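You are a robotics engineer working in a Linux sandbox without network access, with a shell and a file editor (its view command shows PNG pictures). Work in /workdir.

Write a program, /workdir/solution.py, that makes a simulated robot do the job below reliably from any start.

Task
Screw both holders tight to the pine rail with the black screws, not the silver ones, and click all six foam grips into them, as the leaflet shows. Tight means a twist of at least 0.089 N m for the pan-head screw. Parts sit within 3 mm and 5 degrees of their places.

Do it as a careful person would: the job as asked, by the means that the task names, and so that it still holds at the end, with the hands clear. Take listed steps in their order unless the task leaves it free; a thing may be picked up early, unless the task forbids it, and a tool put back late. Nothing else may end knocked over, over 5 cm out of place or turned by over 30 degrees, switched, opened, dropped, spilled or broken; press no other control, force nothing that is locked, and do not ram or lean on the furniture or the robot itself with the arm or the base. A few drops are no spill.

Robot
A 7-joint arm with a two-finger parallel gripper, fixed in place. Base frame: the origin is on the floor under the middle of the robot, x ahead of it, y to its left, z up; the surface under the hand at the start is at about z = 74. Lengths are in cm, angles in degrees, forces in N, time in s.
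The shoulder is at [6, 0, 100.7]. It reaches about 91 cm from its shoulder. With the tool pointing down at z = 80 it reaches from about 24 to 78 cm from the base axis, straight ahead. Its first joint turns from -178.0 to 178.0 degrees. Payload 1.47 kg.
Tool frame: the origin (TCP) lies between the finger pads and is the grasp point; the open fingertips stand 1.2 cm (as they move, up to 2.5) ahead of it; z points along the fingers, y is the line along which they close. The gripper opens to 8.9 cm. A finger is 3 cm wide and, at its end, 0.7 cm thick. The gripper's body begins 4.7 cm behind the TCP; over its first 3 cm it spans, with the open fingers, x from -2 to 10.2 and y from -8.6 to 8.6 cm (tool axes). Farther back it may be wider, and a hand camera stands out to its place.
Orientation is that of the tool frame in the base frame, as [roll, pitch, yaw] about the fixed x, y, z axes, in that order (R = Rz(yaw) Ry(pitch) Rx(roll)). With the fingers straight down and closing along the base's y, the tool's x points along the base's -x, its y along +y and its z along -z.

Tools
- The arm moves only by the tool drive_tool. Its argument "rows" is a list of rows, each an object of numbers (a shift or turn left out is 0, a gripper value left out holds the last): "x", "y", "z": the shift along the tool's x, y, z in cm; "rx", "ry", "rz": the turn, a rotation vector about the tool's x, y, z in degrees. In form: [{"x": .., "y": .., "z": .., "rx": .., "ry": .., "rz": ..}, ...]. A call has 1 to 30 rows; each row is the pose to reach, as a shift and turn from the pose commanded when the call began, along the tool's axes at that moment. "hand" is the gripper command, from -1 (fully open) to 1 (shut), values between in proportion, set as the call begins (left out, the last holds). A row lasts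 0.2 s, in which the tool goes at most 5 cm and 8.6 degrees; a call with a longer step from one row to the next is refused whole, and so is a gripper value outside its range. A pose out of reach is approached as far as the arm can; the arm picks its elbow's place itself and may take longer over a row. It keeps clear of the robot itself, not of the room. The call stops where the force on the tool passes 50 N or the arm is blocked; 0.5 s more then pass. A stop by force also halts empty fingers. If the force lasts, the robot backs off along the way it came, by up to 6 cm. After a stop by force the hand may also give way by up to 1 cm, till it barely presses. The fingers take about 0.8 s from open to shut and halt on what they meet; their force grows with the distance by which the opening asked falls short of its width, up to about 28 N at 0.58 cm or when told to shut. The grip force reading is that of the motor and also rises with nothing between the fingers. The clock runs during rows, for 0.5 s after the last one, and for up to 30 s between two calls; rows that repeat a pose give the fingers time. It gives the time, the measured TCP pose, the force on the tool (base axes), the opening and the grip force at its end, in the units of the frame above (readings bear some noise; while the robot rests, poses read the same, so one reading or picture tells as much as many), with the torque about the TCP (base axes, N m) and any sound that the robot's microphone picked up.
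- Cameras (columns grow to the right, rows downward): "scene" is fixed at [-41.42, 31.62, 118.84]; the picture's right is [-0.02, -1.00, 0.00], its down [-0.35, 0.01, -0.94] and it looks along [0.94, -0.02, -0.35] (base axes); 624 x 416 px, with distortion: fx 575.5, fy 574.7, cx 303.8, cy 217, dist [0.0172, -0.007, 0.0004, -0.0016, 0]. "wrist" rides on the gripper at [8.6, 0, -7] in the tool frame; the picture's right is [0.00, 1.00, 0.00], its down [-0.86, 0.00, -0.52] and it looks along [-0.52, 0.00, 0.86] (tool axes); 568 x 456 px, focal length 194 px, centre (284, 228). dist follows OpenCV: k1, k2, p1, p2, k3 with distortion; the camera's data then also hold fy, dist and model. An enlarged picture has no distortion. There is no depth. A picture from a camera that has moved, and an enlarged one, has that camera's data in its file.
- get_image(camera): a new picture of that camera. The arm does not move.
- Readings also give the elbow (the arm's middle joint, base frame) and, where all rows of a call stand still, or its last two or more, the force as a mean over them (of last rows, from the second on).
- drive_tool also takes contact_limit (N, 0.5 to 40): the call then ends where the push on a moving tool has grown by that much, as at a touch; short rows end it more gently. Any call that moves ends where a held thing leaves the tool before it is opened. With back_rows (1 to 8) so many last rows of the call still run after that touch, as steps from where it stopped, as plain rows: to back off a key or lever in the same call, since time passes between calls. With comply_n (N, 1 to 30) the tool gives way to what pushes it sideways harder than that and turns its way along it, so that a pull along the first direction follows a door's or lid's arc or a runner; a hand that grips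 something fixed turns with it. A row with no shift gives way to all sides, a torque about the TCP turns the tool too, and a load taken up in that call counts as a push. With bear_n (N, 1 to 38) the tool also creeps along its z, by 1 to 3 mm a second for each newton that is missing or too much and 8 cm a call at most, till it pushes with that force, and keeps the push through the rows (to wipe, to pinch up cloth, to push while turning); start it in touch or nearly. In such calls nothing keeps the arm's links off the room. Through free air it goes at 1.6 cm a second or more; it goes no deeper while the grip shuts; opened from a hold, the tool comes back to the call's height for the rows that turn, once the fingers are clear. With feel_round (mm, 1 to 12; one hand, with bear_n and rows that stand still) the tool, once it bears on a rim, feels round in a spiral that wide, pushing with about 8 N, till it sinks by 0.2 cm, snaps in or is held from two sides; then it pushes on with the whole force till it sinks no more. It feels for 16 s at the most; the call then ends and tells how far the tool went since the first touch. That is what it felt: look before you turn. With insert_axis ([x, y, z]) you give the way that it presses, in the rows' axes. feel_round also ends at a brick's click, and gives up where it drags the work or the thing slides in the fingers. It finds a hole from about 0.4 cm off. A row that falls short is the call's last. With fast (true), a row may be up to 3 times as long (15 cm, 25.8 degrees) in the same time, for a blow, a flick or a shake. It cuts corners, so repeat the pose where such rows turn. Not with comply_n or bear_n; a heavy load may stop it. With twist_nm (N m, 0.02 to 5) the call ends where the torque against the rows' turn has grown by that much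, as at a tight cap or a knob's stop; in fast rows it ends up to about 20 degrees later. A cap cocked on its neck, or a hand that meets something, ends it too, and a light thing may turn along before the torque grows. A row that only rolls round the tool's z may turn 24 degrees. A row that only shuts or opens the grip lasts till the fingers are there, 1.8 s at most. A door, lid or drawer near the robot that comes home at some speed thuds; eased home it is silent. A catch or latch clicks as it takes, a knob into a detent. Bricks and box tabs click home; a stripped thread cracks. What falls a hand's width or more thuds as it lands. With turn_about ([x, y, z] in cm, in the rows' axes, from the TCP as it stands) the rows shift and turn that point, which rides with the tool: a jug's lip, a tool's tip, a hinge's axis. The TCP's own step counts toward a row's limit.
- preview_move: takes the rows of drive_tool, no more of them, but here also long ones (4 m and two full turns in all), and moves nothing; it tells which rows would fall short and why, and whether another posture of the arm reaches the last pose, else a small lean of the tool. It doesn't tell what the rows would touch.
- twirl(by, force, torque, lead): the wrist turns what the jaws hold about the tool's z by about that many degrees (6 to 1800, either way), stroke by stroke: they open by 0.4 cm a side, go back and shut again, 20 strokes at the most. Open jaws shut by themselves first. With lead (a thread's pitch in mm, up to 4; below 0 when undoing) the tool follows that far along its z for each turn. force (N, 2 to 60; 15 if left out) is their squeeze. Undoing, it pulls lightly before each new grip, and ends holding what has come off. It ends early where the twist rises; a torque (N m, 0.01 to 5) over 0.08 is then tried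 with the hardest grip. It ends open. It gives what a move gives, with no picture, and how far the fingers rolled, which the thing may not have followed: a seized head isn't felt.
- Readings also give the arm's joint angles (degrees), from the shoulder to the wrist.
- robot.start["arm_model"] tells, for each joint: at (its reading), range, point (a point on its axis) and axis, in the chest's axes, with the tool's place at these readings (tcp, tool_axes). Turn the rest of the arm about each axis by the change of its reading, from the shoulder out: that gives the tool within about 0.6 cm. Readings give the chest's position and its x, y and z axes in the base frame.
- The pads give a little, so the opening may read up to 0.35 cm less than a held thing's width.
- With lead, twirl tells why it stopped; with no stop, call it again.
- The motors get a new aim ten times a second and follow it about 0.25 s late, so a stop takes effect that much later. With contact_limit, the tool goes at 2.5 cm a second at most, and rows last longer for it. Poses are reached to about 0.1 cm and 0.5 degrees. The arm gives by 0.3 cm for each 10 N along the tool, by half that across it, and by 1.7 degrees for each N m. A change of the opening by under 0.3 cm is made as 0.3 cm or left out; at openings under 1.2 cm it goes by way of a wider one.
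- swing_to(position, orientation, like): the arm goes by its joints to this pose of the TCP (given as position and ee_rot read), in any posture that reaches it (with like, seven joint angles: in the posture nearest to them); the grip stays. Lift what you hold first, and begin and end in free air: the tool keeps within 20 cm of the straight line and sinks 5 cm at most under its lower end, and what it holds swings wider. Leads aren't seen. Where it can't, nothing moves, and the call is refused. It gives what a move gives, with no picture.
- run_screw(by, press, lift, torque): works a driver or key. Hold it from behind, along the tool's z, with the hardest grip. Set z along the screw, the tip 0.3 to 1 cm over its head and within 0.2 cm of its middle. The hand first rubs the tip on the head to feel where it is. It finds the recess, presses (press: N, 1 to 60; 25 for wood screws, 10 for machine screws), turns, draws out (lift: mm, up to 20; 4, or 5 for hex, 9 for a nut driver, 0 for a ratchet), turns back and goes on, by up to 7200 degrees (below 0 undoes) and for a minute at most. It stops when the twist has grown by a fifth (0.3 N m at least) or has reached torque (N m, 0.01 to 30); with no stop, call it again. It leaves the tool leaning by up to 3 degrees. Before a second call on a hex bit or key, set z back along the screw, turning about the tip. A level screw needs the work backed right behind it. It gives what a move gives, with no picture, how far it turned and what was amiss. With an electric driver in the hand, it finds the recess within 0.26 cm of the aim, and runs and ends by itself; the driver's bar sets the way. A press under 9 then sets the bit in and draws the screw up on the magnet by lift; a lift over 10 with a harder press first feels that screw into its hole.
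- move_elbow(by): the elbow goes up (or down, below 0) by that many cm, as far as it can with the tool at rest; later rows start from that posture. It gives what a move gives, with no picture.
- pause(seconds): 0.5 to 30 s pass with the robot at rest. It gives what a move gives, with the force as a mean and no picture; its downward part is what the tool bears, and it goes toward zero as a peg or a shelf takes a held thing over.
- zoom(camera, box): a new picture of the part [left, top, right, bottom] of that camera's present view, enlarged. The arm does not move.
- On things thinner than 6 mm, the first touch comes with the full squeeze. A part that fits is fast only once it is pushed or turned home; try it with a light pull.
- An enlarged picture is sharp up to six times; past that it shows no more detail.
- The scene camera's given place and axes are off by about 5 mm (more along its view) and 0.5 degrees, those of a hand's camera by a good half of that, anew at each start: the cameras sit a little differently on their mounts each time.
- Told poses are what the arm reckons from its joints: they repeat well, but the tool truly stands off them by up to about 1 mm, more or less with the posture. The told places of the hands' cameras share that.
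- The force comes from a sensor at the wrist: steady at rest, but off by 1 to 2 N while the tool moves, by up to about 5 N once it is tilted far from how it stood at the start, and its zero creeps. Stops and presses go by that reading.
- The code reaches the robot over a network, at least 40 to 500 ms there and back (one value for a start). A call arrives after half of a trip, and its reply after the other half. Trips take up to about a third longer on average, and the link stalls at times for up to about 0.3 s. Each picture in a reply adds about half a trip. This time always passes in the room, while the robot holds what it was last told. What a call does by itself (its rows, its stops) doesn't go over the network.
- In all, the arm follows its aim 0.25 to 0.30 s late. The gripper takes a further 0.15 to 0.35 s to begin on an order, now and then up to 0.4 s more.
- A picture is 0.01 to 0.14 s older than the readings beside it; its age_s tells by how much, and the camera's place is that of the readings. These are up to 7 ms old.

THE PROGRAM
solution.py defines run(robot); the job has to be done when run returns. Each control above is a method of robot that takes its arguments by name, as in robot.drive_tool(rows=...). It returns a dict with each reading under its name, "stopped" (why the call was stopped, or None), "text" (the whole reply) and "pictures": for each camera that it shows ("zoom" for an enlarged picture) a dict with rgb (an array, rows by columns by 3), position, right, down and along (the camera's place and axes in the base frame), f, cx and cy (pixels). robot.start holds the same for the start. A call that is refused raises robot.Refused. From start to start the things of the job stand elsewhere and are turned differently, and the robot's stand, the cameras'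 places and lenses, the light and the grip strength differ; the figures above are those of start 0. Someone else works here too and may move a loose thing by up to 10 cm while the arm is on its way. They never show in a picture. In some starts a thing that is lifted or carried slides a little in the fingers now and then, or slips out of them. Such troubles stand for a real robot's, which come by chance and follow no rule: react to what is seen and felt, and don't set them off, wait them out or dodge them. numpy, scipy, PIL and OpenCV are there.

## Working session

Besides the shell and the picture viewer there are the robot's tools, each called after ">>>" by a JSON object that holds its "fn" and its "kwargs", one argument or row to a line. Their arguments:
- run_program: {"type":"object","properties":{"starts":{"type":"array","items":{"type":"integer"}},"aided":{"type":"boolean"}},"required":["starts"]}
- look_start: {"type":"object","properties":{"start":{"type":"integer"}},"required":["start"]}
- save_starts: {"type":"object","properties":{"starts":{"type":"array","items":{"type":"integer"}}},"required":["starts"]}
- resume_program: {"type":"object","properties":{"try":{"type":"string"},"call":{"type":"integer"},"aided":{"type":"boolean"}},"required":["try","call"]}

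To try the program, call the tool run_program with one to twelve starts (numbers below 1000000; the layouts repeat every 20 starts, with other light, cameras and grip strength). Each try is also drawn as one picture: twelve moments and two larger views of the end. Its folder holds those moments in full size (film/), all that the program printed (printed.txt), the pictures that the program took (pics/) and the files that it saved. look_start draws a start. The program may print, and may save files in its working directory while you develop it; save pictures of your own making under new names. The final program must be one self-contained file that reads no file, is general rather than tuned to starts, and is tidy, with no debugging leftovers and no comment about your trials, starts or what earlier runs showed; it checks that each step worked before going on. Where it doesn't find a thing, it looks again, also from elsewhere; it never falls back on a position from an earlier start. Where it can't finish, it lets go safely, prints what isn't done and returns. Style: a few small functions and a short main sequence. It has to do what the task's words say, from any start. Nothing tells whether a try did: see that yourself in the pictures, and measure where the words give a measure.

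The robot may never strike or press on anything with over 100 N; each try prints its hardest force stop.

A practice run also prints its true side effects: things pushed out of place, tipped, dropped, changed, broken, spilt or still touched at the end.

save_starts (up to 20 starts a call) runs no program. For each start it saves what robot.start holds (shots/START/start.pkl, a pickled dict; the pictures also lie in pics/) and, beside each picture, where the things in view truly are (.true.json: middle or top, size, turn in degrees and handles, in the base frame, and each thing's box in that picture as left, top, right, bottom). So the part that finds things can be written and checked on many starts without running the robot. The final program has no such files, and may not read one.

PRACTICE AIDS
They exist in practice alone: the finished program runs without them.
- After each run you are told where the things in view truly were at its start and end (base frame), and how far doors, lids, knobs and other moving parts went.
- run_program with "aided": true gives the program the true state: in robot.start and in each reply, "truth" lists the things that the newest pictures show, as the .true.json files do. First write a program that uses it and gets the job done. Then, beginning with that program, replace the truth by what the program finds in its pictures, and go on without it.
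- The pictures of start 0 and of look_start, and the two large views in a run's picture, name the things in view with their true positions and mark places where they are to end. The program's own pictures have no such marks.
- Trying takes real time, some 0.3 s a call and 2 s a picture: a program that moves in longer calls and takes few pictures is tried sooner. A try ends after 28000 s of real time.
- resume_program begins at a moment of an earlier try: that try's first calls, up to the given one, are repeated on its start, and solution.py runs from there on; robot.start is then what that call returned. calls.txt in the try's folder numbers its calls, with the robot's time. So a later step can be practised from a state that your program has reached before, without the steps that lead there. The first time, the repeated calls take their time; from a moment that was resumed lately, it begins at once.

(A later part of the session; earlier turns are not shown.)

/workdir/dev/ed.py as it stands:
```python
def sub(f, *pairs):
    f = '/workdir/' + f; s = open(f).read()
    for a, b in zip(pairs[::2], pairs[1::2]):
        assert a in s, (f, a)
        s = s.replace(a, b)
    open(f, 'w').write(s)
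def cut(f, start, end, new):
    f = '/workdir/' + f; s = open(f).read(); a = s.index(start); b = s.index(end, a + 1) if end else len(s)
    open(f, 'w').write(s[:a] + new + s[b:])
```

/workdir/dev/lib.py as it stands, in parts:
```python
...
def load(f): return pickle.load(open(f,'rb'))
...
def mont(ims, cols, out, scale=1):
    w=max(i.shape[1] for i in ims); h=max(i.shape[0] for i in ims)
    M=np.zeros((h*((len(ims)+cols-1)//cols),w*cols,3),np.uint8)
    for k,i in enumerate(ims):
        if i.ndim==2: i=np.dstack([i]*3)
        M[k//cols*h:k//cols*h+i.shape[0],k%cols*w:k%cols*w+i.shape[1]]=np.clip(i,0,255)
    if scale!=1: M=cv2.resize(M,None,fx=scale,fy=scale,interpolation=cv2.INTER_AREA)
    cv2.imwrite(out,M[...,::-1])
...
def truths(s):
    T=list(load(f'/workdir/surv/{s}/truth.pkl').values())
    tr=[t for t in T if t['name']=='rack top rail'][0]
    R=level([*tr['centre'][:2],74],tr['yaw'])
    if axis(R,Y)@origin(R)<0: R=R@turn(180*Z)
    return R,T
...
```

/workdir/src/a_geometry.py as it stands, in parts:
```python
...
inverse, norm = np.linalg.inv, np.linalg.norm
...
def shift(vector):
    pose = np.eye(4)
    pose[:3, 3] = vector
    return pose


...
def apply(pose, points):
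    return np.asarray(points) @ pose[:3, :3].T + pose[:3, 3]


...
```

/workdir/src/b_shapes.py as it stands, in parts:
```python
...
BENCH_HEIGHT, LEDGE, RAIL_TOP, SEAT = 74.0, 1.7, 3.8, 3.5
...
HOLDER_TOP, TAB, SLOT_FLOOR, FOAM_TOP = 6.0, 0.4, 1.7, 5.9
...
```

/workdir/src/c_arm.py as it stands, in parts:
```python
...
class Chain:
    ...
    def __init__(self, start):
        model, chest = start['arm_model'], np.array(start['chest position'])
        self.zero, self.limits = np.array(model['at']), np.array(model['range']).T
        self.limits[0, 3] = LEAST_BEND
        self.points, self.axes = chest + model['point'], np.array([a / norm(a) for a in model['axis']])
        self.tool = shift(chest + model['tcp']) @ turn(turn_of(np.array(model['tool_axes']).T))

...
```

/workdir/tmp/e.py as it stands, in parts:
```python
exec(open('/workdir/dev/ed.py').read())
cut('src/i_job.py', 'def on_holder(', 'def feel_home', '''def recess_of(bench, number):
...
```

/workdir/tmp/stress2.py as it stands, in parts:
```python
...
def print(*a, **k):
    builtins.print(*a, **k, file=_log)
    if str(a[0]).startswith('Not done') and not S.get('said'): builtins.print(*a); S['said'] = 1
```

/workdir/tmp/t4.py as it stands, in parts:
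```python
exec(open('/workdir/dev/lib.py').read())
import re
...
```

>>> {"fn": "run_program", "kwargs": {
  "starts": [251,254,256,257,258,259,260,261,266,267,269,273]
}}

```text
start 251: the program ran to its end; ended at 1931 s after 1080 calls; force stops 0; side effects: none; picture: runs/147_start251/film.png
truly, at the start (base frame, cm): three-slot holder middle [40.9, 25.6, 77.0], turned -42.0 degrees; three-slot holder middle [55.7, 7.4, 77.0], turned 6.0 degrees; foam grip middle [37.7, 60.2, 75.3], turned -104.0 degrees; foam grip middle [42.3, 53.2, 75.3], turned -104.0 degrees; foam grip middle [37.4, 43.4, 75.3], turned -120.0 degrees; foam grip middle [40.2, 33.2, 75.3], turned -133.0 degrees; foam grip middle [40.4, 15.8, 75.3], turned 116.0 degrees; foam grip middle [68.1, 34.2, 75.3], turned 105.0 degrees; pan-head screw middle [60.8, -5.7, 74.3], turned 150.0 degrees; pan-head screw middle [65.9, 12.1, 74.7], turned -107.0 degrees; rack top rail middle [63.1, 24.5, 75.9], turned -45.0 degrees; screw block middle [76.2, -9.8, 75.1], turned -45.0 degrees
truly, at the end (base frame, cm): three-slot holder middle [55.0, 32.6, 80.5], turned 135.0 degrees; three-slot holder middle [71.3, 16.4, 80.5], turned 135.0 degrees; foam grip middle [75.0, 12.7, 81.2], turned 136.0 degrees; foam grip middle [71.3, 16.4, 81.2], turned 135.0 degrees; foam grip middle [67.6, 20.0, 81.2], turned 136.0 degrees; foam grip middle [51.3, 36.3, 81.2], turned 135.0 degrees; foam grip middle [58.7, 29.0, 81.2], turned 135.0 degrees; foam grip middle [55.0, 32.6, 81.2], turned -45.0 degrees; pan-head screw middle [61.6, 26.0, 77.4], turned -93.0 degrees; pan-head screw middle [64.8, 22.9, 77.4], turned 132.0 degrees; pan-head screw middle [48.4, 39.1, 77.4], turned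 82.0 degrees; rack top rail middle [63.2, 24.5, 75.9], turned -45.0 degrees; leaflet middle [76.8, 47.9, 87.3], turned -39.0 degrees; screw block middle [76.2, -9.8, 75.1], turned -45.0 degrees; boxed screw middle [26.8, 37.8, 74.7], turned -147.0 degrees; electric cross screwdriver middle [91.4, -5.8, 89.9], turned -19.0 degrees
truly, parts that move: way bar (green end pushed in: it drives in; red: o slides from -5 (shut) to 5 (open) mm: 5 at the start, 5 to 5 on the way, 5 at the end; electric cross screwdriver shaft turns from 0 (shut) to 360 (open) degrees: 0 at the start, -9055.5 to 0 on the way, -9055.5 at the end
Trouble: the holder does not sink into its place.
Trouble: stopped in row 4: the held thing left the tool; the commanded pose is now the measured one.
Trouble: a foam grip has been moved.
Trouble: stopped in row 7: the held thing left the tool; the commanded pose is now the measured one.

start 254: the program ran to its end; ended at 1777 s after 856 calls; force stops 0; side effects: none; picture: runs/147_start254/film.png
truly, at the start (base frame, cm): three-slot holder middle [32.9, 24.7, 77.0], turned 112.0 degrees; three-slot holder middle [49.8, 7.4, 77.0], turned -52.0 degrees; foam grip middle [30.1, 44.6, 75.3], turned 104.0 degrees; foam grip middle [24.5, 60.6, 75.3], turned -23.0 degrees; foam grip middle [28.5, 52.9, 75.3], turned -117.0 degrees; foam grip middle [56.4, 51.6, 75.3], turned 129.0 degrees; foam grip middle [21.4, 55.7, 75.3], turned -37.0 degrees; foam grip middle [38.7, 53.1, 75.3], turned 86.0 degrees; pan-head screw middle [49.3, -0.1, 74.3], turned -171.0 degrees; pan-head screw middle [56.2, -10.1, 74.3], turned 178.0 degrees; boxed screw middle [15.0, 38.5, 74.7], turned -102.0 degrees; boxed screw middle [16.6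, 40.2, 74.7], turned -88.0 degrees; screw carton middle [17.2, 38.0, 74.8], turned -41.0 degrees; boxed screw middle [17.8, 35.9, 74.7], turned 85.0 degrees; boxed screw middle [19.7, 37.8, 74.7], turned -147.0 degrees; folded teal t-shirt middle [-1.1, 66.4, 77.1], turned -44.0 degrees
truly, at the end (base frame, cm): three-slot holder middle [47.9, 32.7, 80.5], turned 135.0 degrees; three-slot holder middle [64.2, 16.3, 80.5], turned -45.0 degrees; foam grip middle [44.2, 36.3, 81.2], turned 136.0 degrees; foam grip middle [67.8, 12.7, 81.2], turned 135.0 degrees; foam grip middle [60.5, 20.0, 81.2], turned -45.0 degrees; foam grip middle [47.9, 32.7, 81.2], turned 135.0 degrees; foam grip middle [64.2, 16.3, 81.2], turned 135.0 degrees; foam grip middle [51.6, 29.0, 81.2], turned -45.0 degrees; pan-head screw middle [54.5, 26.0, 77.4], turned -87.0 degrees; pan-head screw middle [57.6, 22.9, 77.4], turned 98.0 degrees; pan-head screw middle [41.3, 39.2, 77.4], turned 49.0 degrees; rack top rail middle [56.0, 24.5, 75.9], turned -45.0 degrees; screw block middle [69.2, -9.8, 75.1], turned -45.0 degrees; leaflet middle [80.6, 39.1, 87.3], turned -44.0 degrees; electric cross screwdriver middle [88.3, 3.5, 89.9], turned -78.0 degrees; boxed screw middle [19.7, 37.8, 74.7], turned -147.0 degrees
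truly, parts that move: way bar (green end pushed in: it drives in; red: o slides from -5 (shut) to 5 (open) mm: 5 at the start, 5 to 5 on the way, 5 at the end; electric cross screwdriver shaft turns from 0 (shut) to 360 (open) degrees: 0 at the start, -8899.1 to 0 on the way, -8899.1 at the end
Trouble: a screw has been moved.

start 256: the program ran to its end; ended at 1731 s after 918 calls; force stops 0; side effects: none; picture: runs/147_start256/film.png
truly, at the start (base frame, cm): three-slot holder middle [40.9, 15.6, 77.0], turned 0.0 degrees; three-slot holder middle [54.6, -0.4, 77.0], turned 160.0 degrees; foam grip middle [35.7, 28.6, 75.3], turned 13.0 degrees; foam grip middle [36.8, 59.0, 75.3], turned -72.0 degrees; foam grip middle [38.0, 49.3, 75.3], turned 11.0 degrees; foam grip middle [45.0, 52.2, 75.3], turned 22.0 degrees; foam grip middle [55.3, 46.2, 75.3], turned -53.0 degrees; foam grip middle [18.6, 50.7, 75.3], turned 53.0 degrees; pan-head screw middle [69.6, -2.7, 74.3], turned -18.0 degrees; pan-head screw middle [64.0, -12.2, 74.3], turned -39.0 degrees; rack top rail middle [59.6, 21.0, 75.9], turned -45.0 degrees; screw block middle [72.7, -13.3, 75.1], turned -45.0 degrees
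truly, at the end (base frame, cm): three-slot holder middle [51.5, 29.0, 80.5], turned -45.0 degrees; three-slot holder middle [67.7, 12.7, 80.5], turned 135.0 degrees; foam grip middle [47.8, 32.7, 81.2], turned 135.0 degrees; foam grip middle [67.7, 12.7, 81.2], turned 135.0 degrees; foam grip middle [64.0, 16.4, 81.2], turned 135.0 degrees; foam grip middle [55.1, 25.3, 81.2], turned -45.0 degrees; foam grip middle [51.5, 29.0, 81.2], turned 135.0 degrees; foam grip middle [71.4, 9.0, 81.2], turned 135.0 degrees; pan-head screw middle [61.1, 19.3, 77.4], turned 98.0 degrees; pan-head screw middle [58.0, 22.4, 77.4], turned -126.0 degrees; rack top rail middle [59.6, 20.9, 75.9], turned -45.0 degrees; leaflet middle [79.9, 30.9, 87.3], turned -49.0 degrees; screw block middle [72.7, -13.3, 75.1], turned -45.0 degrees; boxed screw middle [23.3, 34.3, 74.7], turned -147.0 degrees; boxed screw middle [21.4, 32.4, 74.7], turned 85.0 degrees; electric cross screwdriver middle [93.2, -0.5, 89.9], turned -12.0 degrees
truly, parts that move: way bar (green end pushed in: it drives in; red: o slides from -5 (shut) to 5 (open) mm: 5 at the start, 5 to 5 on the way, 5 at the end; electric cross screwdriver shaft turns from 0 (shut) to 360 (open) degrees: 0 at the start, -9036.2 to 0 on the way, -9036.2 at the end
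Trouble: a holder has been moved.

start 257: the program ran to its end; ended at 1542 s after 848 calls; force stops 0; side effects: none; picture: runs/147_start257/film.png
truly, at the start (base frame, cm): three-slot holder middle [36.3, -19.9, 77.0], turned 0.0 degrees; three-slot holder middle [15.0, -39.3, 77.0], turned -115.0 degrees; foam grip middle [52.2, -13.8, 75.3], turned 99.0 degrees; foam grip middle [71.9, -18.2, 75.3], turned -14.0 degrees; foam grip middle [63.6, -11.6, 75.3], turned -158.0 degrees; foam grip middle [69.8, -31.7, 75.3], turned 135.0 degrees; foam grip middle [61.4, -32.9, 75.3], turned 89.0 degrees; foam grip middle [73.2, -27.2, 75.3], turned 167.0 degrees; pan-head screw middle [-6.7, -51.4, 74.3], turned 126.0 degrees; pan-head screw middle [0.9, -65.5, 74.3], turned 121.0 degrees; pan-head screw middle [15.5, -51.1, 74.3], turned 92.0 degrees; pan-head screw middle [-12.7, -66.3, 74.3], turned -139.0 degrees; boxed screw middle [46.5, -7.2, 74.7], turned -5.0 degrees; boxed screw middle [49.1, -4.4, 74.7], turned 168.0 degrees; boxed screw middle [48.4, -9.2, 74.7], turned 123.0 degrees; boxed screw middle [50.8, -6.0, 74.7], turned -178.0 degrees
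truly, at the end (base frame, cm): three-slot holder middle [43.2, -37.3, 80.5], turned 45.0 degrees; three-slot holder middle [26.9, -53.5, 80.5], turned -135.0 degrees; foam grip middle [43.2, -37.3, 81.2], turned -134.0 degrees; foam grip middle [23.2, -57.2, 81.2], turned -135.0 degrees; foam grip middle [26.9, -53.5, 81.2], turned -135.0 degrees; foam grip middle [39.5, -41.0, 81.2], turned -135.0 degrees; foam grip middle [46.8, -33.6, 81.2], turned 45.0 degrees; foam grip middle [30.6, -49.9, 81.2], turned -135.0 degrees; pan-head screw middle [33.5, -47.0, 77.4], turned 37.0 degrees; pan-head screw middle [36.6, -43.9, 77.4], turned 153.0 degrees; pan-head screw middle [49.8, -30.7, 77.4], turned 21.0 degrees; pan-head screw middle [20.3, -60.1, 77.4], turned 173.0 degrees; rack top rail middle [35.0, -45.4, 75.9], turned -135.0 degrees; screw block middle [0.8, -58.5, 75.1], turned -135.0 degrees; leaflet middle [59.1, -60.3, 87.3], turned -126.0 degrees; boxed screw middle [48.4, -9.2, 74.7], turned 123.0 degrees
truly, parts that move: way bar (green end pushed in: it drives in; red: o slides from -5 (shut) to 5 (open) mm: 5 at the start, 5 to 5 on the way, 5 at the end; electric cross screwdriver shaft turns from 0 (shut) to 360 (open) degrees: 0 at the start, -8989.4 to 0 on the way, -8989.4 at the end

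start 258: the program ran to its end; ended at 1702 s after 899 calls; force stops 0; side effects: none; picture: runs/147_start258/film.png
truly, at the start (base frame, cm): three-slot holder middle [18.8, 69.6, 77.0], turned -138.0 degrees; three-slot holder middle [43.8, 22.0, 77.0], turned -78.0 degrees; foam grip middle [30.4, 63.3, 75.3], turned 69.0 degrees; foam grip middle [22.1, 57.5, 75.3], turned 175.0 degrees; foam grip middle [36.9, 72.1, 75.3], turned 129.0 degrees; foam grip middle [52.6, 64.8, 75.3], turned -57.0 degrees; foam grip middle [31.6, 39.5, 75.3], turned -24.0 degrees; foam grip middle [22.9, 42.8, 75.3], turned -65.0 degrees; pan-head screw middle [60.6, -6.5, 74.3], turned -86.0 degrees; boxed screw middle [11.4, 49.1, 74.7], turned -102.0 degrees; boxed screw middle [14.3, 46.5, 74.7], turned 85.0 degrees; boxed screw middle [13.1, 50.8, 74.7], turned -88.0 degrees; boxed screw middle [16.2, 48.4, 74.7], turned -147.0 degrees; screw carton middle [13.6, 48.6, 74.8], turned -41.0 degrees; folded teal t-shirt middle [-4.6, 77.0, 77.1], turned -44.0 degrees; folded teal t-shirt middle [-4.7, 77.5, 75.0], turned -46.0 degrees
truly, at the end (base frame, cm): three-slot holder middle [60.7, 27.0, 80.5], turned 135.0 degrees; three-slot holder middle [44.3, 43.3, 80.5], turned -45.0 degrees; foam grip middle [57.0, 30.7, 81.2], turned -45.0 degrees; foam grip middle [60.7, 27.0, 81.2], turned -45.0 degrees; foam grip middle [64.3, 23.3, 81.2], turned 135.0 degrees; foam grip middle [48.0, 39.6, 81.2], turned -45.0 degrees; foam grip middle [40.7, 46.9, 81.2], turned 135.0 degrees; foam grip middle [44.3, 43.3, 81.2], turned -45.0 degrees; pan-head screw middle [50.9, 36.7, 77.4], turned -120.0 degrees; pan-head screw middle [54.1, 33.6,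 77.4], turned 126.0 degrees; pan-head screw middle [37.8, 49.8, 77.4], turned 109.0 degrees; rack top rail middle [52.5, 35.1, 75.9], turned -45.0 degrees; leaflet middle [75.1, 40.9, 87.3], turned -51.0 degrees; electric cross screwdriver middle [78.3, 6.8, 89.9], turned -45.0 degrees; screw block middle [65.6, 0.8, 75.1], turned -45.0 degrees; way bar (green end pushed in: it drives in; red: o middle [78.0, 6.5, 84.8], slid to 0.5 (shut -0.5, open 0.5)
truly, parts that move: way bar (green end pushed in: it drives in; red: o slides from -5 (shut) to 5 (open) mm: 5 at the start, 5 to 5 on the way, 5 at the end; electric cross screwdriver shaft turns from 0 (shut) to 360 (open) degrees: 0 at the start, -8984.8 to 0 on the way, -8984.8 at the end
Trouble: a screw has been moved.

start 259: the program ran to its end; ended at 1766 s after 965 calls; force stops 0; side effects: none; picture: runs/147_start259/film.png
truly, at the start (base frame, cm): three-slot holder middle [44.6, 11.7, 77.0], turned -142.0 degrees; three-slot holder middle [53.8, 0.4, 77.0], turned 96.0 degrees; foam grip middle [22.8, 46.1, 75.3], turned -123.0 degrees; foam grip middle [49.0, 49.2, 75.3], turned -56.0 degrees; foam grip middle [31.6, 22.7, 75.3], turned 65.0 degrees; foam grip middle [22.9, 59.7, 75.3], turned -177.0 degrees; foam grip middle [57.9, 39.0, 75.3], turned 121.0 degrees; foam grip middle [29.1, 35.8, 75.3], turned -59.0 degrees; rack top rail middle [56.1, 24.5, 75.9], turned -45.0 degrees
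truly, at the end (base frame, cm): three-slot holder middle [47.9, 32.6, 80.5], turned -45.0 degrees; three-slot holder middle [64.2, 16.3, 80.5], turned 135.0 degrees; foam grip middle [64.2, 16.3, 81.2], turned 135.0 degrees; foam grip middle [44.2, 36.2, 81.2], turned 135.0 degrees; foam grip middle [51.5, 28.9, 81.2], turned 135.0 degrees; foam grip middle [67.9, 12.6, 81.2], turned 135.0 degrees; foam grip middle [47.9, 32.6, 81.2], turned 135.0 degrees; foam grip middle [60.5, 20.0, 81.2], turned -45.0 degrees; pan-head screw middle [57.6, 22.9, 77.4], turned 97.0 degrees; pan-head screw middle [54.5, 26.0, 77.4], turned -89.0 degrees; rack top rail middle [56.0, 24.4, 75.9], turned -45.0 degrees; electric cross screwdriver middle [84.9, 0.1, 89.9], turned -33.0 degrees; leaflet middle [76.9, 41.1, 87.3], turned -43.0 degrees; screw block middle [69.2, -9.8, 75.1], turned -45.0 degrees; way bar (green end pushed in: it drives in; red: o middle [84.7, -0.4, 84.8], slid to 0.5 (shut -0.5, open 0.5); boxed screw middle [19.7, 37.8, 74.7], turned -147.0 degrees
truly, parts that move: way bar (green end pushed in: it drives in; red: o slides from -5 (shut) to 5 (open) mm: 5 at the start, 5 to 5 on the way, 5 at the end; electric cross screwdriver shaft turns from 0 (shut) to 360 (open) degrees: 0 at the start, -19811.7 to 0 on the way, -19811.7 at the end
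Trouble: a holder has been moved.

start 260: the program ran to its end; ended at 1896 s after 915 calls; force stops 0; side effects: none; picture: runs/147_start260/film.png
truly, at the start (base frame, cm): three-slot holder middle [35.6, 22.0, 77.0], turned -33.0 degrees; three-slot holder middle [53.5, 1.1, 77.0], turned -88.0 degrees; foam grip middle [34.1, 44.5, 75.3], turned 52.0 degrees; foam grip middle [30.5, 54.1, 75.3], turned -176.0 degrees; foam grip middle [20.9, 54.9, 75.3], turned 51.0 degrees; foam grip middle [57.0, 49.4, 75.3], turned -62.0 degrees; foam grip middle [48.2, 50.4, 75.3], turned 104.0 degrees; foam grip middle [37.4, 50.3, 75.3], turned 106.0 degrees; pan-head screw middle [76.5, -9.3, 74.3], turned -127.0 degrees; pan-head screw middle [72.2, -6.0, 74.3], turned 178.0 degrees; boxed screw middle [23.3, 34.3, 74.7], turned -147.0 degrees; boxed screw middle [21.4, 32.4, 74.7], turned 85.0 degrees; screw carton middle [20.7, 34.4, 74.8], turned -41.0 degrees; boxed screw middle [20.2, 36.6, 74.7], turned -88.0 degrees; boxed screw middle [18.5, 34.9, 74.7], turned -102.0 degrees; rack top rail middle [59.6, 21.0, 75.9], turned -45.0 degrees
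truly, at the end (base frame, cm): three-slot holder middle [51.5, 29.1, 80.5], turned -45.0 degrees; three-slot holder middle [67.7, 12.8, 80.5], turned -45.0 degrees; foam grip middle [55.1, 25.4, 81.2], turned -46.0 degrees; foam grip middle [67.7, 12.8, 81.2], turned 135.0 degrees; foam grip middle [71.4, 9.1, 81.2], turned 135.0 degrees; foam grip middle [51.5, 29.1, 81.2], turned -45.0 degrees; foam grip middle [47.8, 32.7, 81.2], turned 135.0 degrees; foam grip middle [64.0, 16.5, 81.2], turned 135.0 degrees; pan-head screw middle [61.1, 19.4, 77.4], turned 120.0 degrees; pan-head screw middle [58.0, 22.5, 77.4], turned -89.0 degrees; rack top rail middle [59.6, 20.9, 75.9], turned -45.0 degrees; screw block middle [72.7, -13.3, 75.1], turned -45.0 degrees; leaflet middle [81.9, 37.1, 87.3], turned -36.0 degrees; electric cross screwdriver middle [88.8, -6.0, 89.9], turned -15.0 degrees; boxed screw middle [23.3, 34.3, 74.7], turned -147.0 degrees; boxed screw middle [21.4, 32.4, 74.7], turned 85.0 degrees
truly, parts that move: way bar (green end pushed in: it drives in; red: o slides from -5 (shut) to 5 (open) mm: 5 at the start, 5 to 5 on the way, 5 at the end; electric cross screwdriver shaft turns from 0 (shut) to 360 (open) degrees: 0 at the start, -9003.8 to 0 on the way, -9003.8 at the end
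Trouble: a screw has been moved.

start 261: the program ran to its end; ended at 2163 s after 1169 calls; force stops 0; side effects: none; picture: runs/147_start261/film.png
truly, at the start (base frame, cm): three-slot holder middle [26.2, 31.8, 77.0], turned -53.0 degrees; three-slot holder middle [39.4, 31.9, 77.0], turned 129.0 degrees; foam grip middle [11.0, 62.4, 75.3], turned 130.0 degrees; foam grip middle [31.0, 66.1, 75.3], turned 146.0 degrees; foam grip middle [51.7, 49.0, 75.3], turned 110.0 degrees; foam grip middle [37.4, 60.7, 75.3], turned -138.0 degrees; foam grip middle [25.5, 71.4, 75.3], turned -171.0 degrees; foam grip middle [23.8, 61.9, 75.3], turned 165.0 degrees; pan-head screw middle [54.4, 7.6, 74.4], turned -102.0 degrees; pan-head screw middle [53.5, 17.7, 74.3], turned -113.0 degrees; pan-head screw middle [56.3, 1.8, 74.3], turned -150.0 degrees; pan-head screw middle [58.7, 15.5, 74.3], turned -96.0 degrees; boxed screw middle [16.2, 48.4, 74.7], turned -147.0 degrees; boxed screw middle [14.3, 46.5, 74.7], turned 85.0 degrees; screw carton middle [13.6, 48.6, 74.8], turned -41.0 degrees; boxed screw middle [13.1, 50.8, 74.7], turned -88.0 degrees
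truly, at the end (base frame, cm): three-slot holder middle [60.6, 27.0, 80.5], turned -45.0 degrees; three-slot holder middle [44.3, 43.2, 80.5], turned 135.0 degrees; foam grip middle [64.2, 23.4, 81.2], turned 135.0 degrees; foam grip middle [48.0, 39.5, 81.2], turned -45.0 degrees; foam grip middle [40.6, 46.9, 81.2], turned 136.0 degrees; foam grip middle [44.3, 43.2, 81.2], turned -45.0 degrees; foam grip middle [60.6, 27.0, 81.2], turned -44.0 degrees; foam grip middle [56.9, 30.7, 81.2], turned 135.0 degrees; pan-head screw middle [54.0, 33.6, 77.4], turned -84.0 degrees; pan-head screw middle [50.9, 36.7, 77.4], turned -124.0 degrees; rack top rail middle [52.4, 35.1, 75.9], turned -45.0 degrees; leaflet middle [68.9, 52.8, 87.3], turned -44.0 degrees; electric cross screwdriver middle [82.6, 22.7, 89.9], turned -11.0 degrees; way bar (green end pushed in: it drives in; red: o middle [82.6, 22.2, 84.8], slid to 0.5 (shut -0.5, open 0.5); screw block middle [65.6, 0.8, 75.1], turned -45.0 degrees; boxed screw middle [16.2, 48.4, 74.7], turned -147.0 degrees
truly, parts that move: way bar (green end pushed in: it drives in; red: o slides from -5 (shut) to 5 (open) mm: 5 at the start, 5 to 5 on the way, 5 at the end; electric cross screwdriver shaft turns from 0 (shut) to 360 (open) degrees: 0 at the start, -8964.9 to 0 on the way, -8964.9 at the end
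Trouble: the holder does not sink into its place.
Trouble: a screw has been moved.
Trouble: stopped in row 27: the held thing left the tool; the commanded pose is now the measured one.
Trouble: stopped in row 21: the held thing left the tool; the commanded pose is now the measured one.

start 266: the program ran to its end; ended at 1623 s after 861 calls; force stops 0; side effects: none; picture: runs/147_start266/film.png
truly, at the start (base frame, cm): three-slot holder middle [27.6, 30.6, 77.0], turned -43.0 degrees; three-slot holder middle [48.3, 11.6, 77.0], turned -43.0 degrees; foam grip middle [24.7, 71.6, 75.3], turned -5.0 degrees; foam grip middle [29.8, 53.8, 75.3], turned -174.0 degrees; foam grip middle [19.0, 50.4, 75.3], turned -108.0 degrees; foam grip middle [58.3, 63.3, 75.3], turned -128.0 degrees; foam grip middle [5.4, 46.3, 75.3], turned -19.0 degrees; foam grip middle [39.9, 27.2, 75.3], turned -47.0 degrees; pan-head screw middle [59.4, 1.4, 74.3], turned -158.0 degrees; pan-head screw middle [35.7, 10.6, 74.3], turned -31.0 degrees; pan-head screw middle [42.3, 5.8, 74.3], turned 113.0 degrees; pan-head screw middle [56.1, -1.5, 74.3], turned 146.0 degrees; rack top rail middle [52.5, 28.1, 75.9], turned -45.0 degrees; leaflet middle [75.5, 41.6, 87.3], turned -48.0 degrees; boxed screw middle [16.2, 41.4, 74.7], turned -147.0 degrees; boxed screw middle [14.3, 39.4, 74.7], turned 85.0 degrees
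truly, at the end (base frame, cm): three-slot holder middle [44.3, 36.1, 80.5], turned -45.0 degrees; three-slot holder middle [60.6, 19.8, 80.5], turned -45.0 degrees; foam grip middle [64.2, 16.2, 81.2], turned 135.0 degrees; foam grip middle [44.3, 36.1, 81.2], turned -45.0 degrees; foam grip middle [56.9, 23.5, 81.2], turned -45.0 degrees; foam grip middle [48.0, 32.4, 81.2], turned -45.0 degrees; foam grip middle [60.6, 19.8, 81.2], turned -45.0 degrees; foam grip middle [40.6, 39.8, 81.2], turned 136.0 degrees; pan-head screw middle [54.0, 26.5, 77.4], turned 133.0 degrees; pan-head screw middle [50.9, 29.6, 77.4], turned -89.0 degrees; rack top rail middle [52.5, 28.0, 75.9], turned -45.0 degrees; electric cross screwdriver middle [77.5, 2.2, 89.9], turned -49.0 degrees; way bar (green end pushed in: it drives in; red: o middle [77.2, 1.9, 84.8], slid to 0.5 (shut -0.5, open 0.5); leaflet middle [75.5, 41.6, 87.3], turned -48.0 degrees; screw block middle [65.6, -6.2, 75.1], turned -45.0 degrees; electric cross screwdriver shaft middle [77.6, 2.3, 79.5], turned to -9003.9 degrees (shut 0.0, open 360.0)
truly, parts that move: way bar (green end pushed in: it drives in; red: o slides from -5 (shut) to 5 (open) mm: 5 at the start, 5 to 5 on the way, 5 at the end; electric cross screwdriver shaft turns from 0 (shut) to 360 (open) degrees: 0 at the start, -9003.9 to 0 on the way, -9003.9 at the end

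start 267: the program ran to its end; ended at 1566 s after 864 calls; force stops 0; side effects: none; picture: runs/147_start267/film.png
truly, at the start (base frame, cm): three-slot holder middle [38.1, 15.5, 77.0], turned -93.0 degrees; three-slot holder middle [53.8, 1.0, 77.0], turned 155.0 degrees; foam grip middle [34.9, 50.8, 75.3], turned -52.0 degrees; foam grip middle [30.3, 43.5, 75.3], turned 151.0 degrees; foam grip middle [24.8, 49.6, 75.3], turned 39.0 degrees; foam grip middle [45.9, 48.9, 75.3], turned -19.0 degrees; foam grip middle [37.6, 60.3, 75.3], turned 19.0 degrees; foam grip middle [57.7, 34.7, 75.3], turned -44.0 degrees; pan-head screw middle [58.5, 8.7, 74.4], turned 66.0 degrees; pan-head screw middle [60.2, -12.0, 74.3], turned 175.0 degrees; boxed screw middle [21.4, 32.4, 74.7], turned 85.0 degrees; boxed screw middle [23.3, 34.3, 74.7], turned -147.0 degrees; screw carton middle [20.7, 34.4, 74.8], turned -41.0 degrees; boxed screw middle [18.5, 34.9, 74.7], turned -102.0 degrees; boxed screw middle [20.2, 36.6, 74.7], turned -88.0 degrees
truly, at the end (base frame, cm): three-slot holder middle [51.4, 29.1, 80.5], turned -45.0 degrees; three-slot holder middle [67.6, 12.8, 80.5], turned 135.0 degrees; foam grip middle [63.9, 16.5, 81.2], turned 135.0 degrees; foam grip middle [55.1, 25.4, 81.2], turned -45.0 degrees; foam grip middle [71.3, 9.1, 81.2], turned 135.0 degrees; foam grip middle [51.4, 29.1, 81.2], turned -45.0 degrees; foam grip middle [67.6, 12.8, 81.2], turned 135.0 degrees; foam grip middle [47.7, 32.8, 81.2], turned 135.0 degrees; pan-head screw middle [44.8, 35.7, 77.4], turned 80.0 degrees; pan-head screw middle [61.1, 19.4, 77.4], turned 97.0 degrees; pan-head screw middle [57.9, 22.5, 77.4], turned -89.0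 degrees; rack top rail middle [59.5, 21.0, 75.9], turned -45.0 degrees; leaflet middle [79.9, 37.6, 87.3], turned -58.0 degrees; screw block middle [72.7, -13.3, 75.1], turned -45.0 degrees; electric cross screwdriver middle [90.6, 1.3, 89.9], turned -72.0 degrees; way bar (green end pushed in: it drives in; red: o middle [90.3, 1.2, 84.8], slid to 0.5 (shut -0.5, open 0.5)
truly, parts that move: way bar (green end pushed in: it drives in; red: o slides from -5 (shut) to 5 (open) mm: 5 at the start, 5 to 5 on the way, 5 at the end; electric cross screwdriver shaft turns from 0 (shut) to 360 (open) degrees: 0 at the start, -8983 to 0 on the way, -8983 at the end
Trouble: a screw has been moved.

start 269: the program ran to its end; ended at 1582 s after 820 calls; force stops 0; side effects: none; picture: runs/147_start269/film.png
truly, at the start (base frame, cm): three-slot holder middle [21.8, 35.4, 77.0], turned 120.0 degrees; three-slot holder middle [53.0, 2.9, 77.0], turned -33.0 degrees; foam grip middle [18.8, 55.4, 75.3], turned -64.0 degrees; foam grip middle [19.3, 68.5, 75.3], turned 152.0 degrees; foam grip middle [27.0, 81.7, 75.3], turned -75.0 degrees; foam grip middle [31.5, 76.1, 75.3], turned -17.0 degrees; foam grip middle [12.9, 62.9, 75.3], turned -56.0 degrees; foam grip middle [8.2, 68.7, 75.3], turned 26.0 degrees; pan-head screw middle [43.3, 27.8, 74.3], turned 177.0 degrees; pan-head screw middle [42.4, 21.6, 74.3], turned -77.0 degrees; screw block middle [58.5, 7.9, 75.1], turned -45.0 degrees; electric cross screwdriver middle [72.9, 20.1, 89.9], turned -22.0 degrees; way bar (green end pushed in: it drives in; red: o middle [72.8, 19.7, 84.8], slid to 0.5 (shut -0.5, open 0.5); electric cross screwdriver shaft middle [73.0, 20.2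, 79.5], turned to 0.0 degrees (shut 0.0, open 360.0)
truly, at the end (base frame, cm): three-slot holder middle [37.3, 50.3, 80.5], turned 135.0 degrees; three-slot holder middle [53.5, 34.0, 80.5], turned -45.0 degrees; foam grip middle [33.6, 54.0, 81.2], turned 135.0 degrees; foam grip middle [37.3, 50.3, 81.2], turned -45.0 degrees; foam grip middle [53.5, 34.0, 81.2], turned -45.0 degrees; foam grip middle [41.0, 46.6, 81.2], turned -45.0 degrees; foam grip middle [49.8, 37.7, 81.2], turned -45.0 degrees; foam grip middle [57.2, 30.3, 81.2], turned -45.0 degrees; pan-head screw middle [47.0, 40.6, 77.4], turned 127.0 degrees; pan-head screw middle [60.1, 27.4, 77.4], turned -119.0 degrees; pan-head screw middle [30.7, 56.9, 77.4], turned 110.0 degrees; pan-head screw middle [43.8, 43.7, 77.4], turned -89.0 degrees; rack top rail middle [45.4, 42.1, 75.9], turned -45.0 degrees; leaflet middle [55.0, 61.2, 87.3], turned -45.0 degrees; electric cross screwdriver middle [72.7, 20.3, 89.9], turned -22.0 degrees; way bar (green end pushed in: it drives in; red: o middle [72.7, 19.8, 84.8], slid to 0.5 (shut -0.5, open 0.5)
truly, parts that move: way bar (green end pushed in: it drives in; red: o slides from -5 (shut) to 5 (open) mm: 5 at the start, 5 to 5 on the way, 5 at the end; electric cross screwdriver shaft turns from 0 (shut) to 360 (open) degrees: 0 at the start, -9012.3 to 0 on the way, -9012.3 at the end

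start 273: the program ran to its end; ended at 1886 s after 892 calls; force stops 0; side effects: none; picture: runs/147_start273/film.png
truly, at the start (base frame, cm): three-slot holder middle [26.0, 39.5, 77.0], turned 177.0 degrees; three-slot holder middle [41.1, 19.5, 77.0], turned 101.0 degrees; foam grip middle [9.6, 56.8, 75.3], turned 31.0 degrees; foam grip middle [33.7, 57.4, 75.3], turned -130.0 degrees; foam grip middle [29.4, 61.0, 75.3], turned -49.0 degrees; foam grip middle [37.5, 63.9, 75.3], turned 177.0 degrees; foam grip middle [54.7, 46.4, 75.3], turned -59.0 degrees; foam grip middle [26.3, 71.8, 75.3], turned -48.0 degrees; pan-head screw middle [54.3, 12.2, 74.3], turned 115.0 degrees; screw block middle [65.6, 0.8, 75.1], turned -45.0 degrees; rack top rail middle [52.5, 35.1, 75.9], turned -45.0 degrees; electric cross screwdriver middle [85.9, 15.9, 89.9], turned -77.0 degrees; way bar (green end pushed in: it drives in; red: o middle [85.5, 15.8, 84.8], slid to 0.5 (shut -0.5, open 0.5)
truly, at the end (base frame, cm): three-slot holder middle [44.3, 43.3, 80.5], turned 135.0 degrees; three-slot holder middle [60.6, 27.0, 80.5], turned 135.0 degrees; foam grip middle [64.3, 23.3, 81.2], turned 135.0 degrees; foam grip middle [40.6, 47.0, 81.2], turned 135.0 degrees; foam grip middle [57.0, 30.7, 81.2], turned -45.0 degrees; foam grip middle [48.0, 39.7, 81.2], turned -45.0 degrees; foam grip middle [44.3, 43.3, 81.2], turned -45.0 degrees; foam grip middle [60.6, 27.0, 81.2], turned -45.0 degrees; pan-head screw middle [37.7, 49.8, 77.4], turned 109.0 degrees; pan-head screw middle [54.0, 33.6, 77.4], turned 97.0 degrees; pan-head screw middle [50.9, 36.7, 77.4], turned -89.0 degrees; rack top rail middle [52.5, 35.1, 75.9], turned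 -45.0 degrees; leaflet middle [73.0, 52.1, 87.3], turned -56.0 degrees; screw block middle [65.6, 0.8, 75.1], turned -45.0 degrees; boxed screw middle [16.2, 48.4, 74.7], turned -147.0 degrees; electric cross screwdriver middle [85.7, 16.1, 89.9], turned -77.0 degrees
truly, parts that move: way bar (green end pushed in: it drives in; red: o slides from -5 (shut) to 5 (open) mm: 5 at the start, 5 to 5 on the way, 5 at the end; electric cross screwdriver shaft turns from 0 (shut) to 360 (open) degrees: 0 at the start, -8935.9 to 0 on the way, -8935.9 at the end
Trouble: a holder has been moved.
```

```bash
cd /workdir && ls runs/147_start259 runs/147_start259/film; ls runs/147_start259/pics | tail -8; head -c 600 runs/147_start259/calls.txt; echo; cat dev/pics.py; python -c "
from PIL import Image; import glob
for f in sorted(glob.glob('runs/147_start259/film/*'))[-3:]+['runs/147_start259/film.png']: print(f, Image.open(f).size)"
```

```text
runs/147_start259:
calls.txt
film
film.png
pics
printed.txt
solution.py

runs/147_start259/film:
00_0s.png
01_47s.png
02_95s.png
03_154s.png
04_248s.png
05_388s.png
06_629s.png
07_783s.png
08_964s.png
09_1190s.png
10_1466s.png
11_1766s.png
977_zoom.json
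977_zoom.png
979_zoom.json
979_zoom.png
983_zoom.json
983_zoom.png
998_zoom.json
998_zoom.png
1 0.8 s drive_tool
2 4.5 s swing_to
3 5.6 s pause
4 5.8 s get_image
5 8.7 s drive_tool
6 8.9 s get_image
7 11.4 s drive_tool
8 11.6 s zoom
9 11.9 s zoom
10 12.2 s zoom
11 12.6 s zoom
12 17.2 s drive_tool
13 17.4 s zoom
14 19.9 s drive_tool
15 20.1 s zoom
16 20.4 s zoom
17 22.3 s drive_tool
18 23.4 s drive_tool
19 23.6 s zoom
20 23.9 s zoom
21 26.9 s drive_tool
22 27.1 s zoom
23 27.4 s zoom
24 34.3 s drive_tool
25 35.2 s drive_tool
26 35.4 s zoom
27 35.7 s zoom
28 38.2 s drive_tool
29 38.4 s zoom
30 38.7 s zoom
31 40.4 s drive_tool
32 40.6 s zoom
33 40.9 s zoom
34 42.7 s drive_tool
35 42.9 s zo
# pics.py RUN cols call... : montage of the pictures taken at these calls
import sys, glob, cv2, numpy as np
run, cols, calls = sys.argv[1], int(sys.argv[2]), [int(c) for c in sys.argv[3:]]
shots = [int(l.split()[0]) for l in open(f'/workdir/runs/{run}/calls.txt') if 'zoom' in l or 'get_image' in l]
files = sorted(glob.glob(f'/workdir/runs/{run}/pics/*.png'), key=lambda f: int(f.split('/')[-1].split('_')[0]))[2:]
print(len(shots), len(files))
ims = []
for c in calls:
    im = (255 * (cv2.imread(files[shots.index(c)]) / 255.) ** .6).astype('uint8'); im = cv2.resize(im, (568, 456))
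    ims.append(cv2.putText(im, str(c), (5, 25), 0, 0.9, (255, 255, 0), 2))
ims += [0 * ims[0]] * (-len(ims) % cols)
cv2.imwrite('/workdir/tmp/a.png', np.vstack([np.hstack(ims[k:k + cols]) for k in range(0, len(ims), cols)]))
runs/147_start259/film/09_1190s.png (640, 400)
runs/147_start259/film/10_1466s.png (640, 400)
runs/147_start259/film/11_1766s.png (640, 400)
runs/147_start259/film.png (1280, 1000)
```

View /workdir/runs/147_start259/film.png

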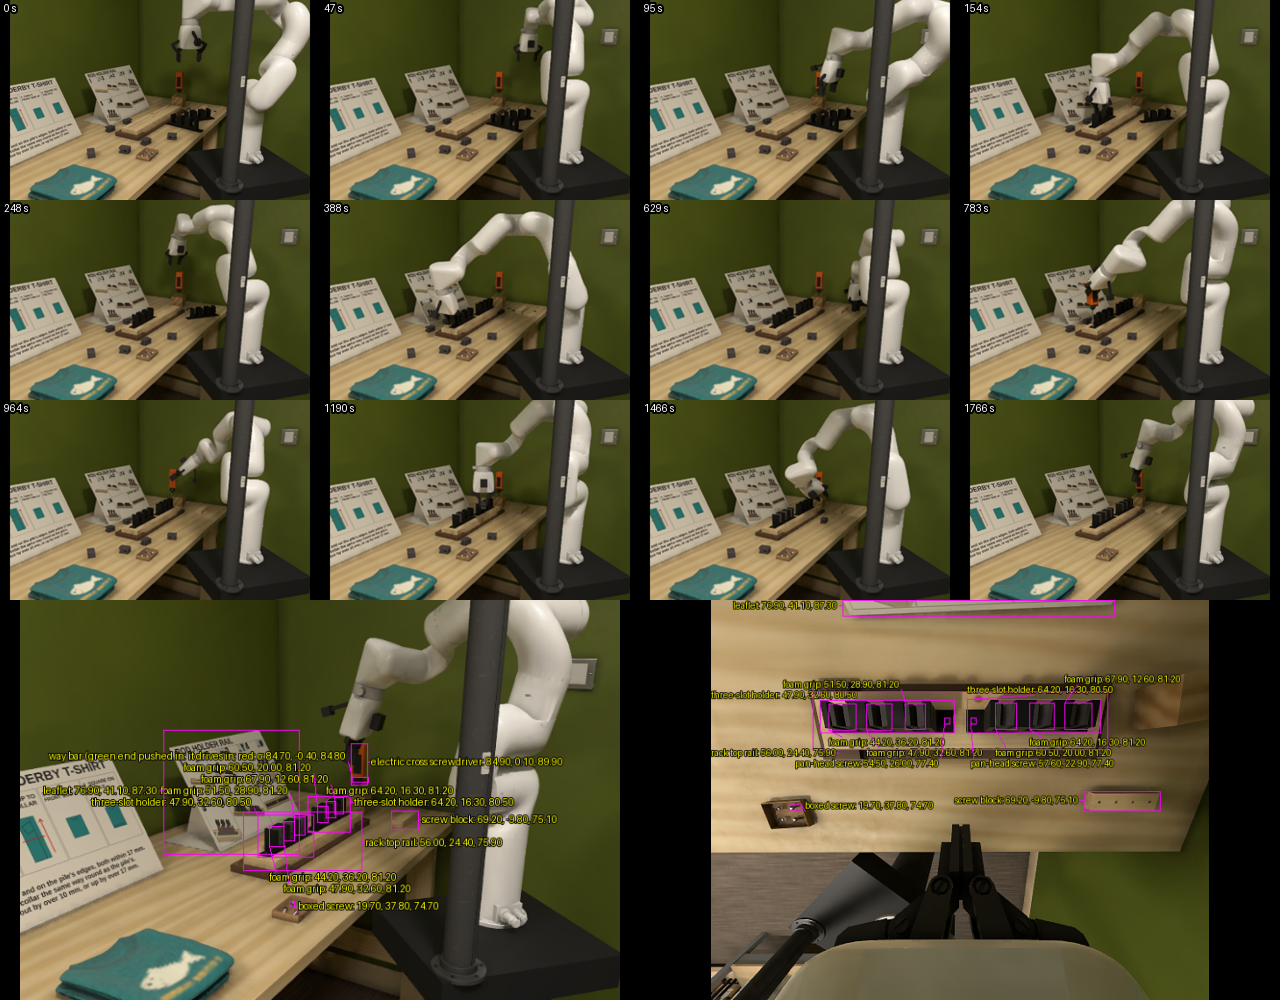

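```bash
cd /workdir && awk '$2>690 && $2<1080 && $4=="zoom"{printf "%s(%s) ", $1,$2}' runs/147_start259/calls.txt; echo; python dev/pics.py 147_start259 6 $(awk '$2>740 && $2<1060 && $4=="zoom"{print $1}' runs/147_start259/calls.txt | head -30) && python -c "
import cv2; im=cv2.imread('tmp/a.png'); cv2.imwrite('tmp/a.png',cv2.resize(im,None,fx=.45,fy=.45,interpolation=cv2.INTER_AREA))"
```

```text
430(697.7) 431(698.0) 441(714.2) 447(723.8) 449(726.4) 452(735.8) 460(755.1) 462(756.5) 464(759.1) 465(759.4) 484(805.9) 486(807.3) 488(809.8) 489(810.1) 511(855.7) 513(857.2) 515(859.8) 516(860.1) 532(891.1) 534(892.6) 536(894.9) 537(895.2) 555(931.7) 557(933.1) 559(935.6) 560(936.0) 580(982.9) 581(983.2) 583(984.7) 601(1019.3) 603(1021.9) 606(1029.3) 620(1056.8) 623(1060.5) 627(1073.5) 
175 175
```

View /workdir/tmp/a.png

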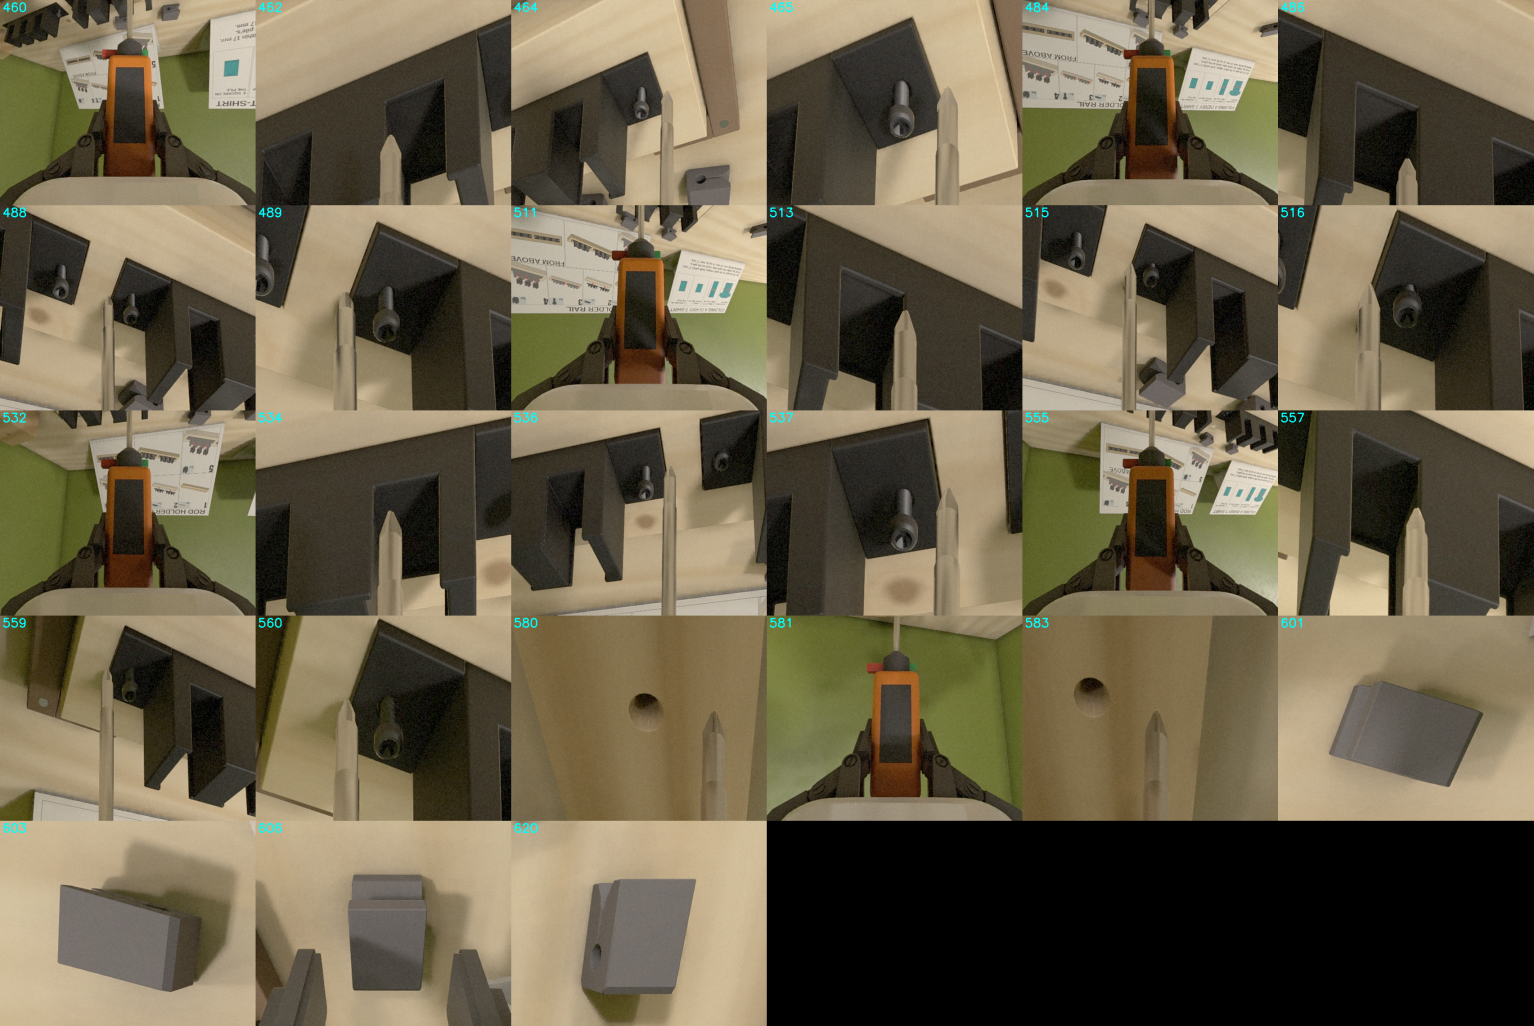

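```bash
cd /workdir && cat runs/147_start259/pics/998_zoom.json | head -c 500; cat > dev/outer.py <<'E'
# outer.py RUN : crops of the last pictures that show the two outer screws; red = head outline if driven home, green = if only stood
exec(open('/workdir/dev/lib.py').read())
import json
from scipy.spatial import Delaunay
ims=[]
for d in sorted(glob.glob(f'/workdir/runs/{sys.argv[1]}_start*')):
    s=int(d.split('start')[1])
    T=[t for f in glob.glob(f'/workdir/shots/{s%20}/pics/*.true.json') for t in (lambda j:j if isinstance(j,list) else j.get('things',[]))(json.load(open(f)))]
    R,_=truths(s%20)
    fs=sorted(glob.glob(d+'/pics/*zoom.json'),key=lambda f:int(f.split('/')[-1].split('_')[0]))[-42:]
    for side in (-1,1):
        hole=R@shift((side*20.8,0,SEAT)); head=apply(hole,(TAB+.39)*Z)
        best=None
        for f in fs:
            j=json.load(open(f)); eye=np.array(j['position']); A=np.array([j['right'],j['down'],j['along']])
            q=A@(head-eye); px=q[:2]/q[2]*j['f']+(j['cx'],j['cy'])
            if q[2]<2 or not (12<px[0]<556 and 12<px[1]<444): continue
            ray=apply(inverse(R@shift((side*11.5,0,SEAT))),np.linspace(head,eye,200))
            if ((abs(ray[:,0])<7.6)&(abs(ray[:,1])<1.9)&(ray[:,2]<6.1)).any(): continue
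            if best is None or j['f']/q[2]>best[0]: best=(j['f']/q[2],f,px,j)
        if best is None: im=np.zeros((200,200,3),np.uint8)
        else:
            k,f,px,j=best; im=cv2.imread(f[:-4]+'png')[...,::-1]; n=int(5*k)
            im=cv2.resize(cv2.getRectSubPix(np.ascontiguousarray(im),(n,n),tuple(px)),(200,200),interpolation=cv2.INTER_CUBIC)
            im=np.uint8(255*(im/255.)**.45)
        ims.append(cv2.putText(im,f'{s} {"LR"[side>0]}',(3,18),0,.6,(255,0,0),2))
mont(ims,6,'/workdir/tmp/a.png')
E
python dev/outer.py 147
```

```text
{"position": [50.33, -3.61, 96.11], "right": [0.7019, 0.7123, -0.0013], "down": [0.6684, -0.6581, 0.3465], "along": [0.2459, -0.2441, -0.938], "f": 1099.8, "cx": -284.0, "cy": 631.3, "age_s": 0.046}Traceback (most recent call last):
  File "/workdir/dev/outer.py", line 9, in <module>
    R,_=truths(s%20)
        ~~~~~~^^^^^^
  File "<string>", line 27, in truths
  File "<string>", line 4, in load
FileNotFoundError: [Errno 2] No such file or directory: '/workdir/surv/11/truth.pkl'
```

View /workdir/tmp/a.png

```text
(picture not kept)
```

```bash
cd /workdir && rm tmp/a.png && python - <<'E'
exec(open('/workdir/dev/ed.py').read())
cut('dev/outer.py',"    T=[t for","    fs=sorted","    R=RAILS[s%20]\n")
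sub('dev/outer.py',"ims=[]\n","""ims=[]
RAILS={}
for f in glob.glob('/workdir/runs/1[2-4]*_start*/stage*.pkl'):
    k=int(f.split('start')[1].split('/')[0])%20
    if k not in RAILS: RAILS[k]=load(f)['d']['rail']
""")
E
python dev/outer.py 147
```

```text
(no output)
```

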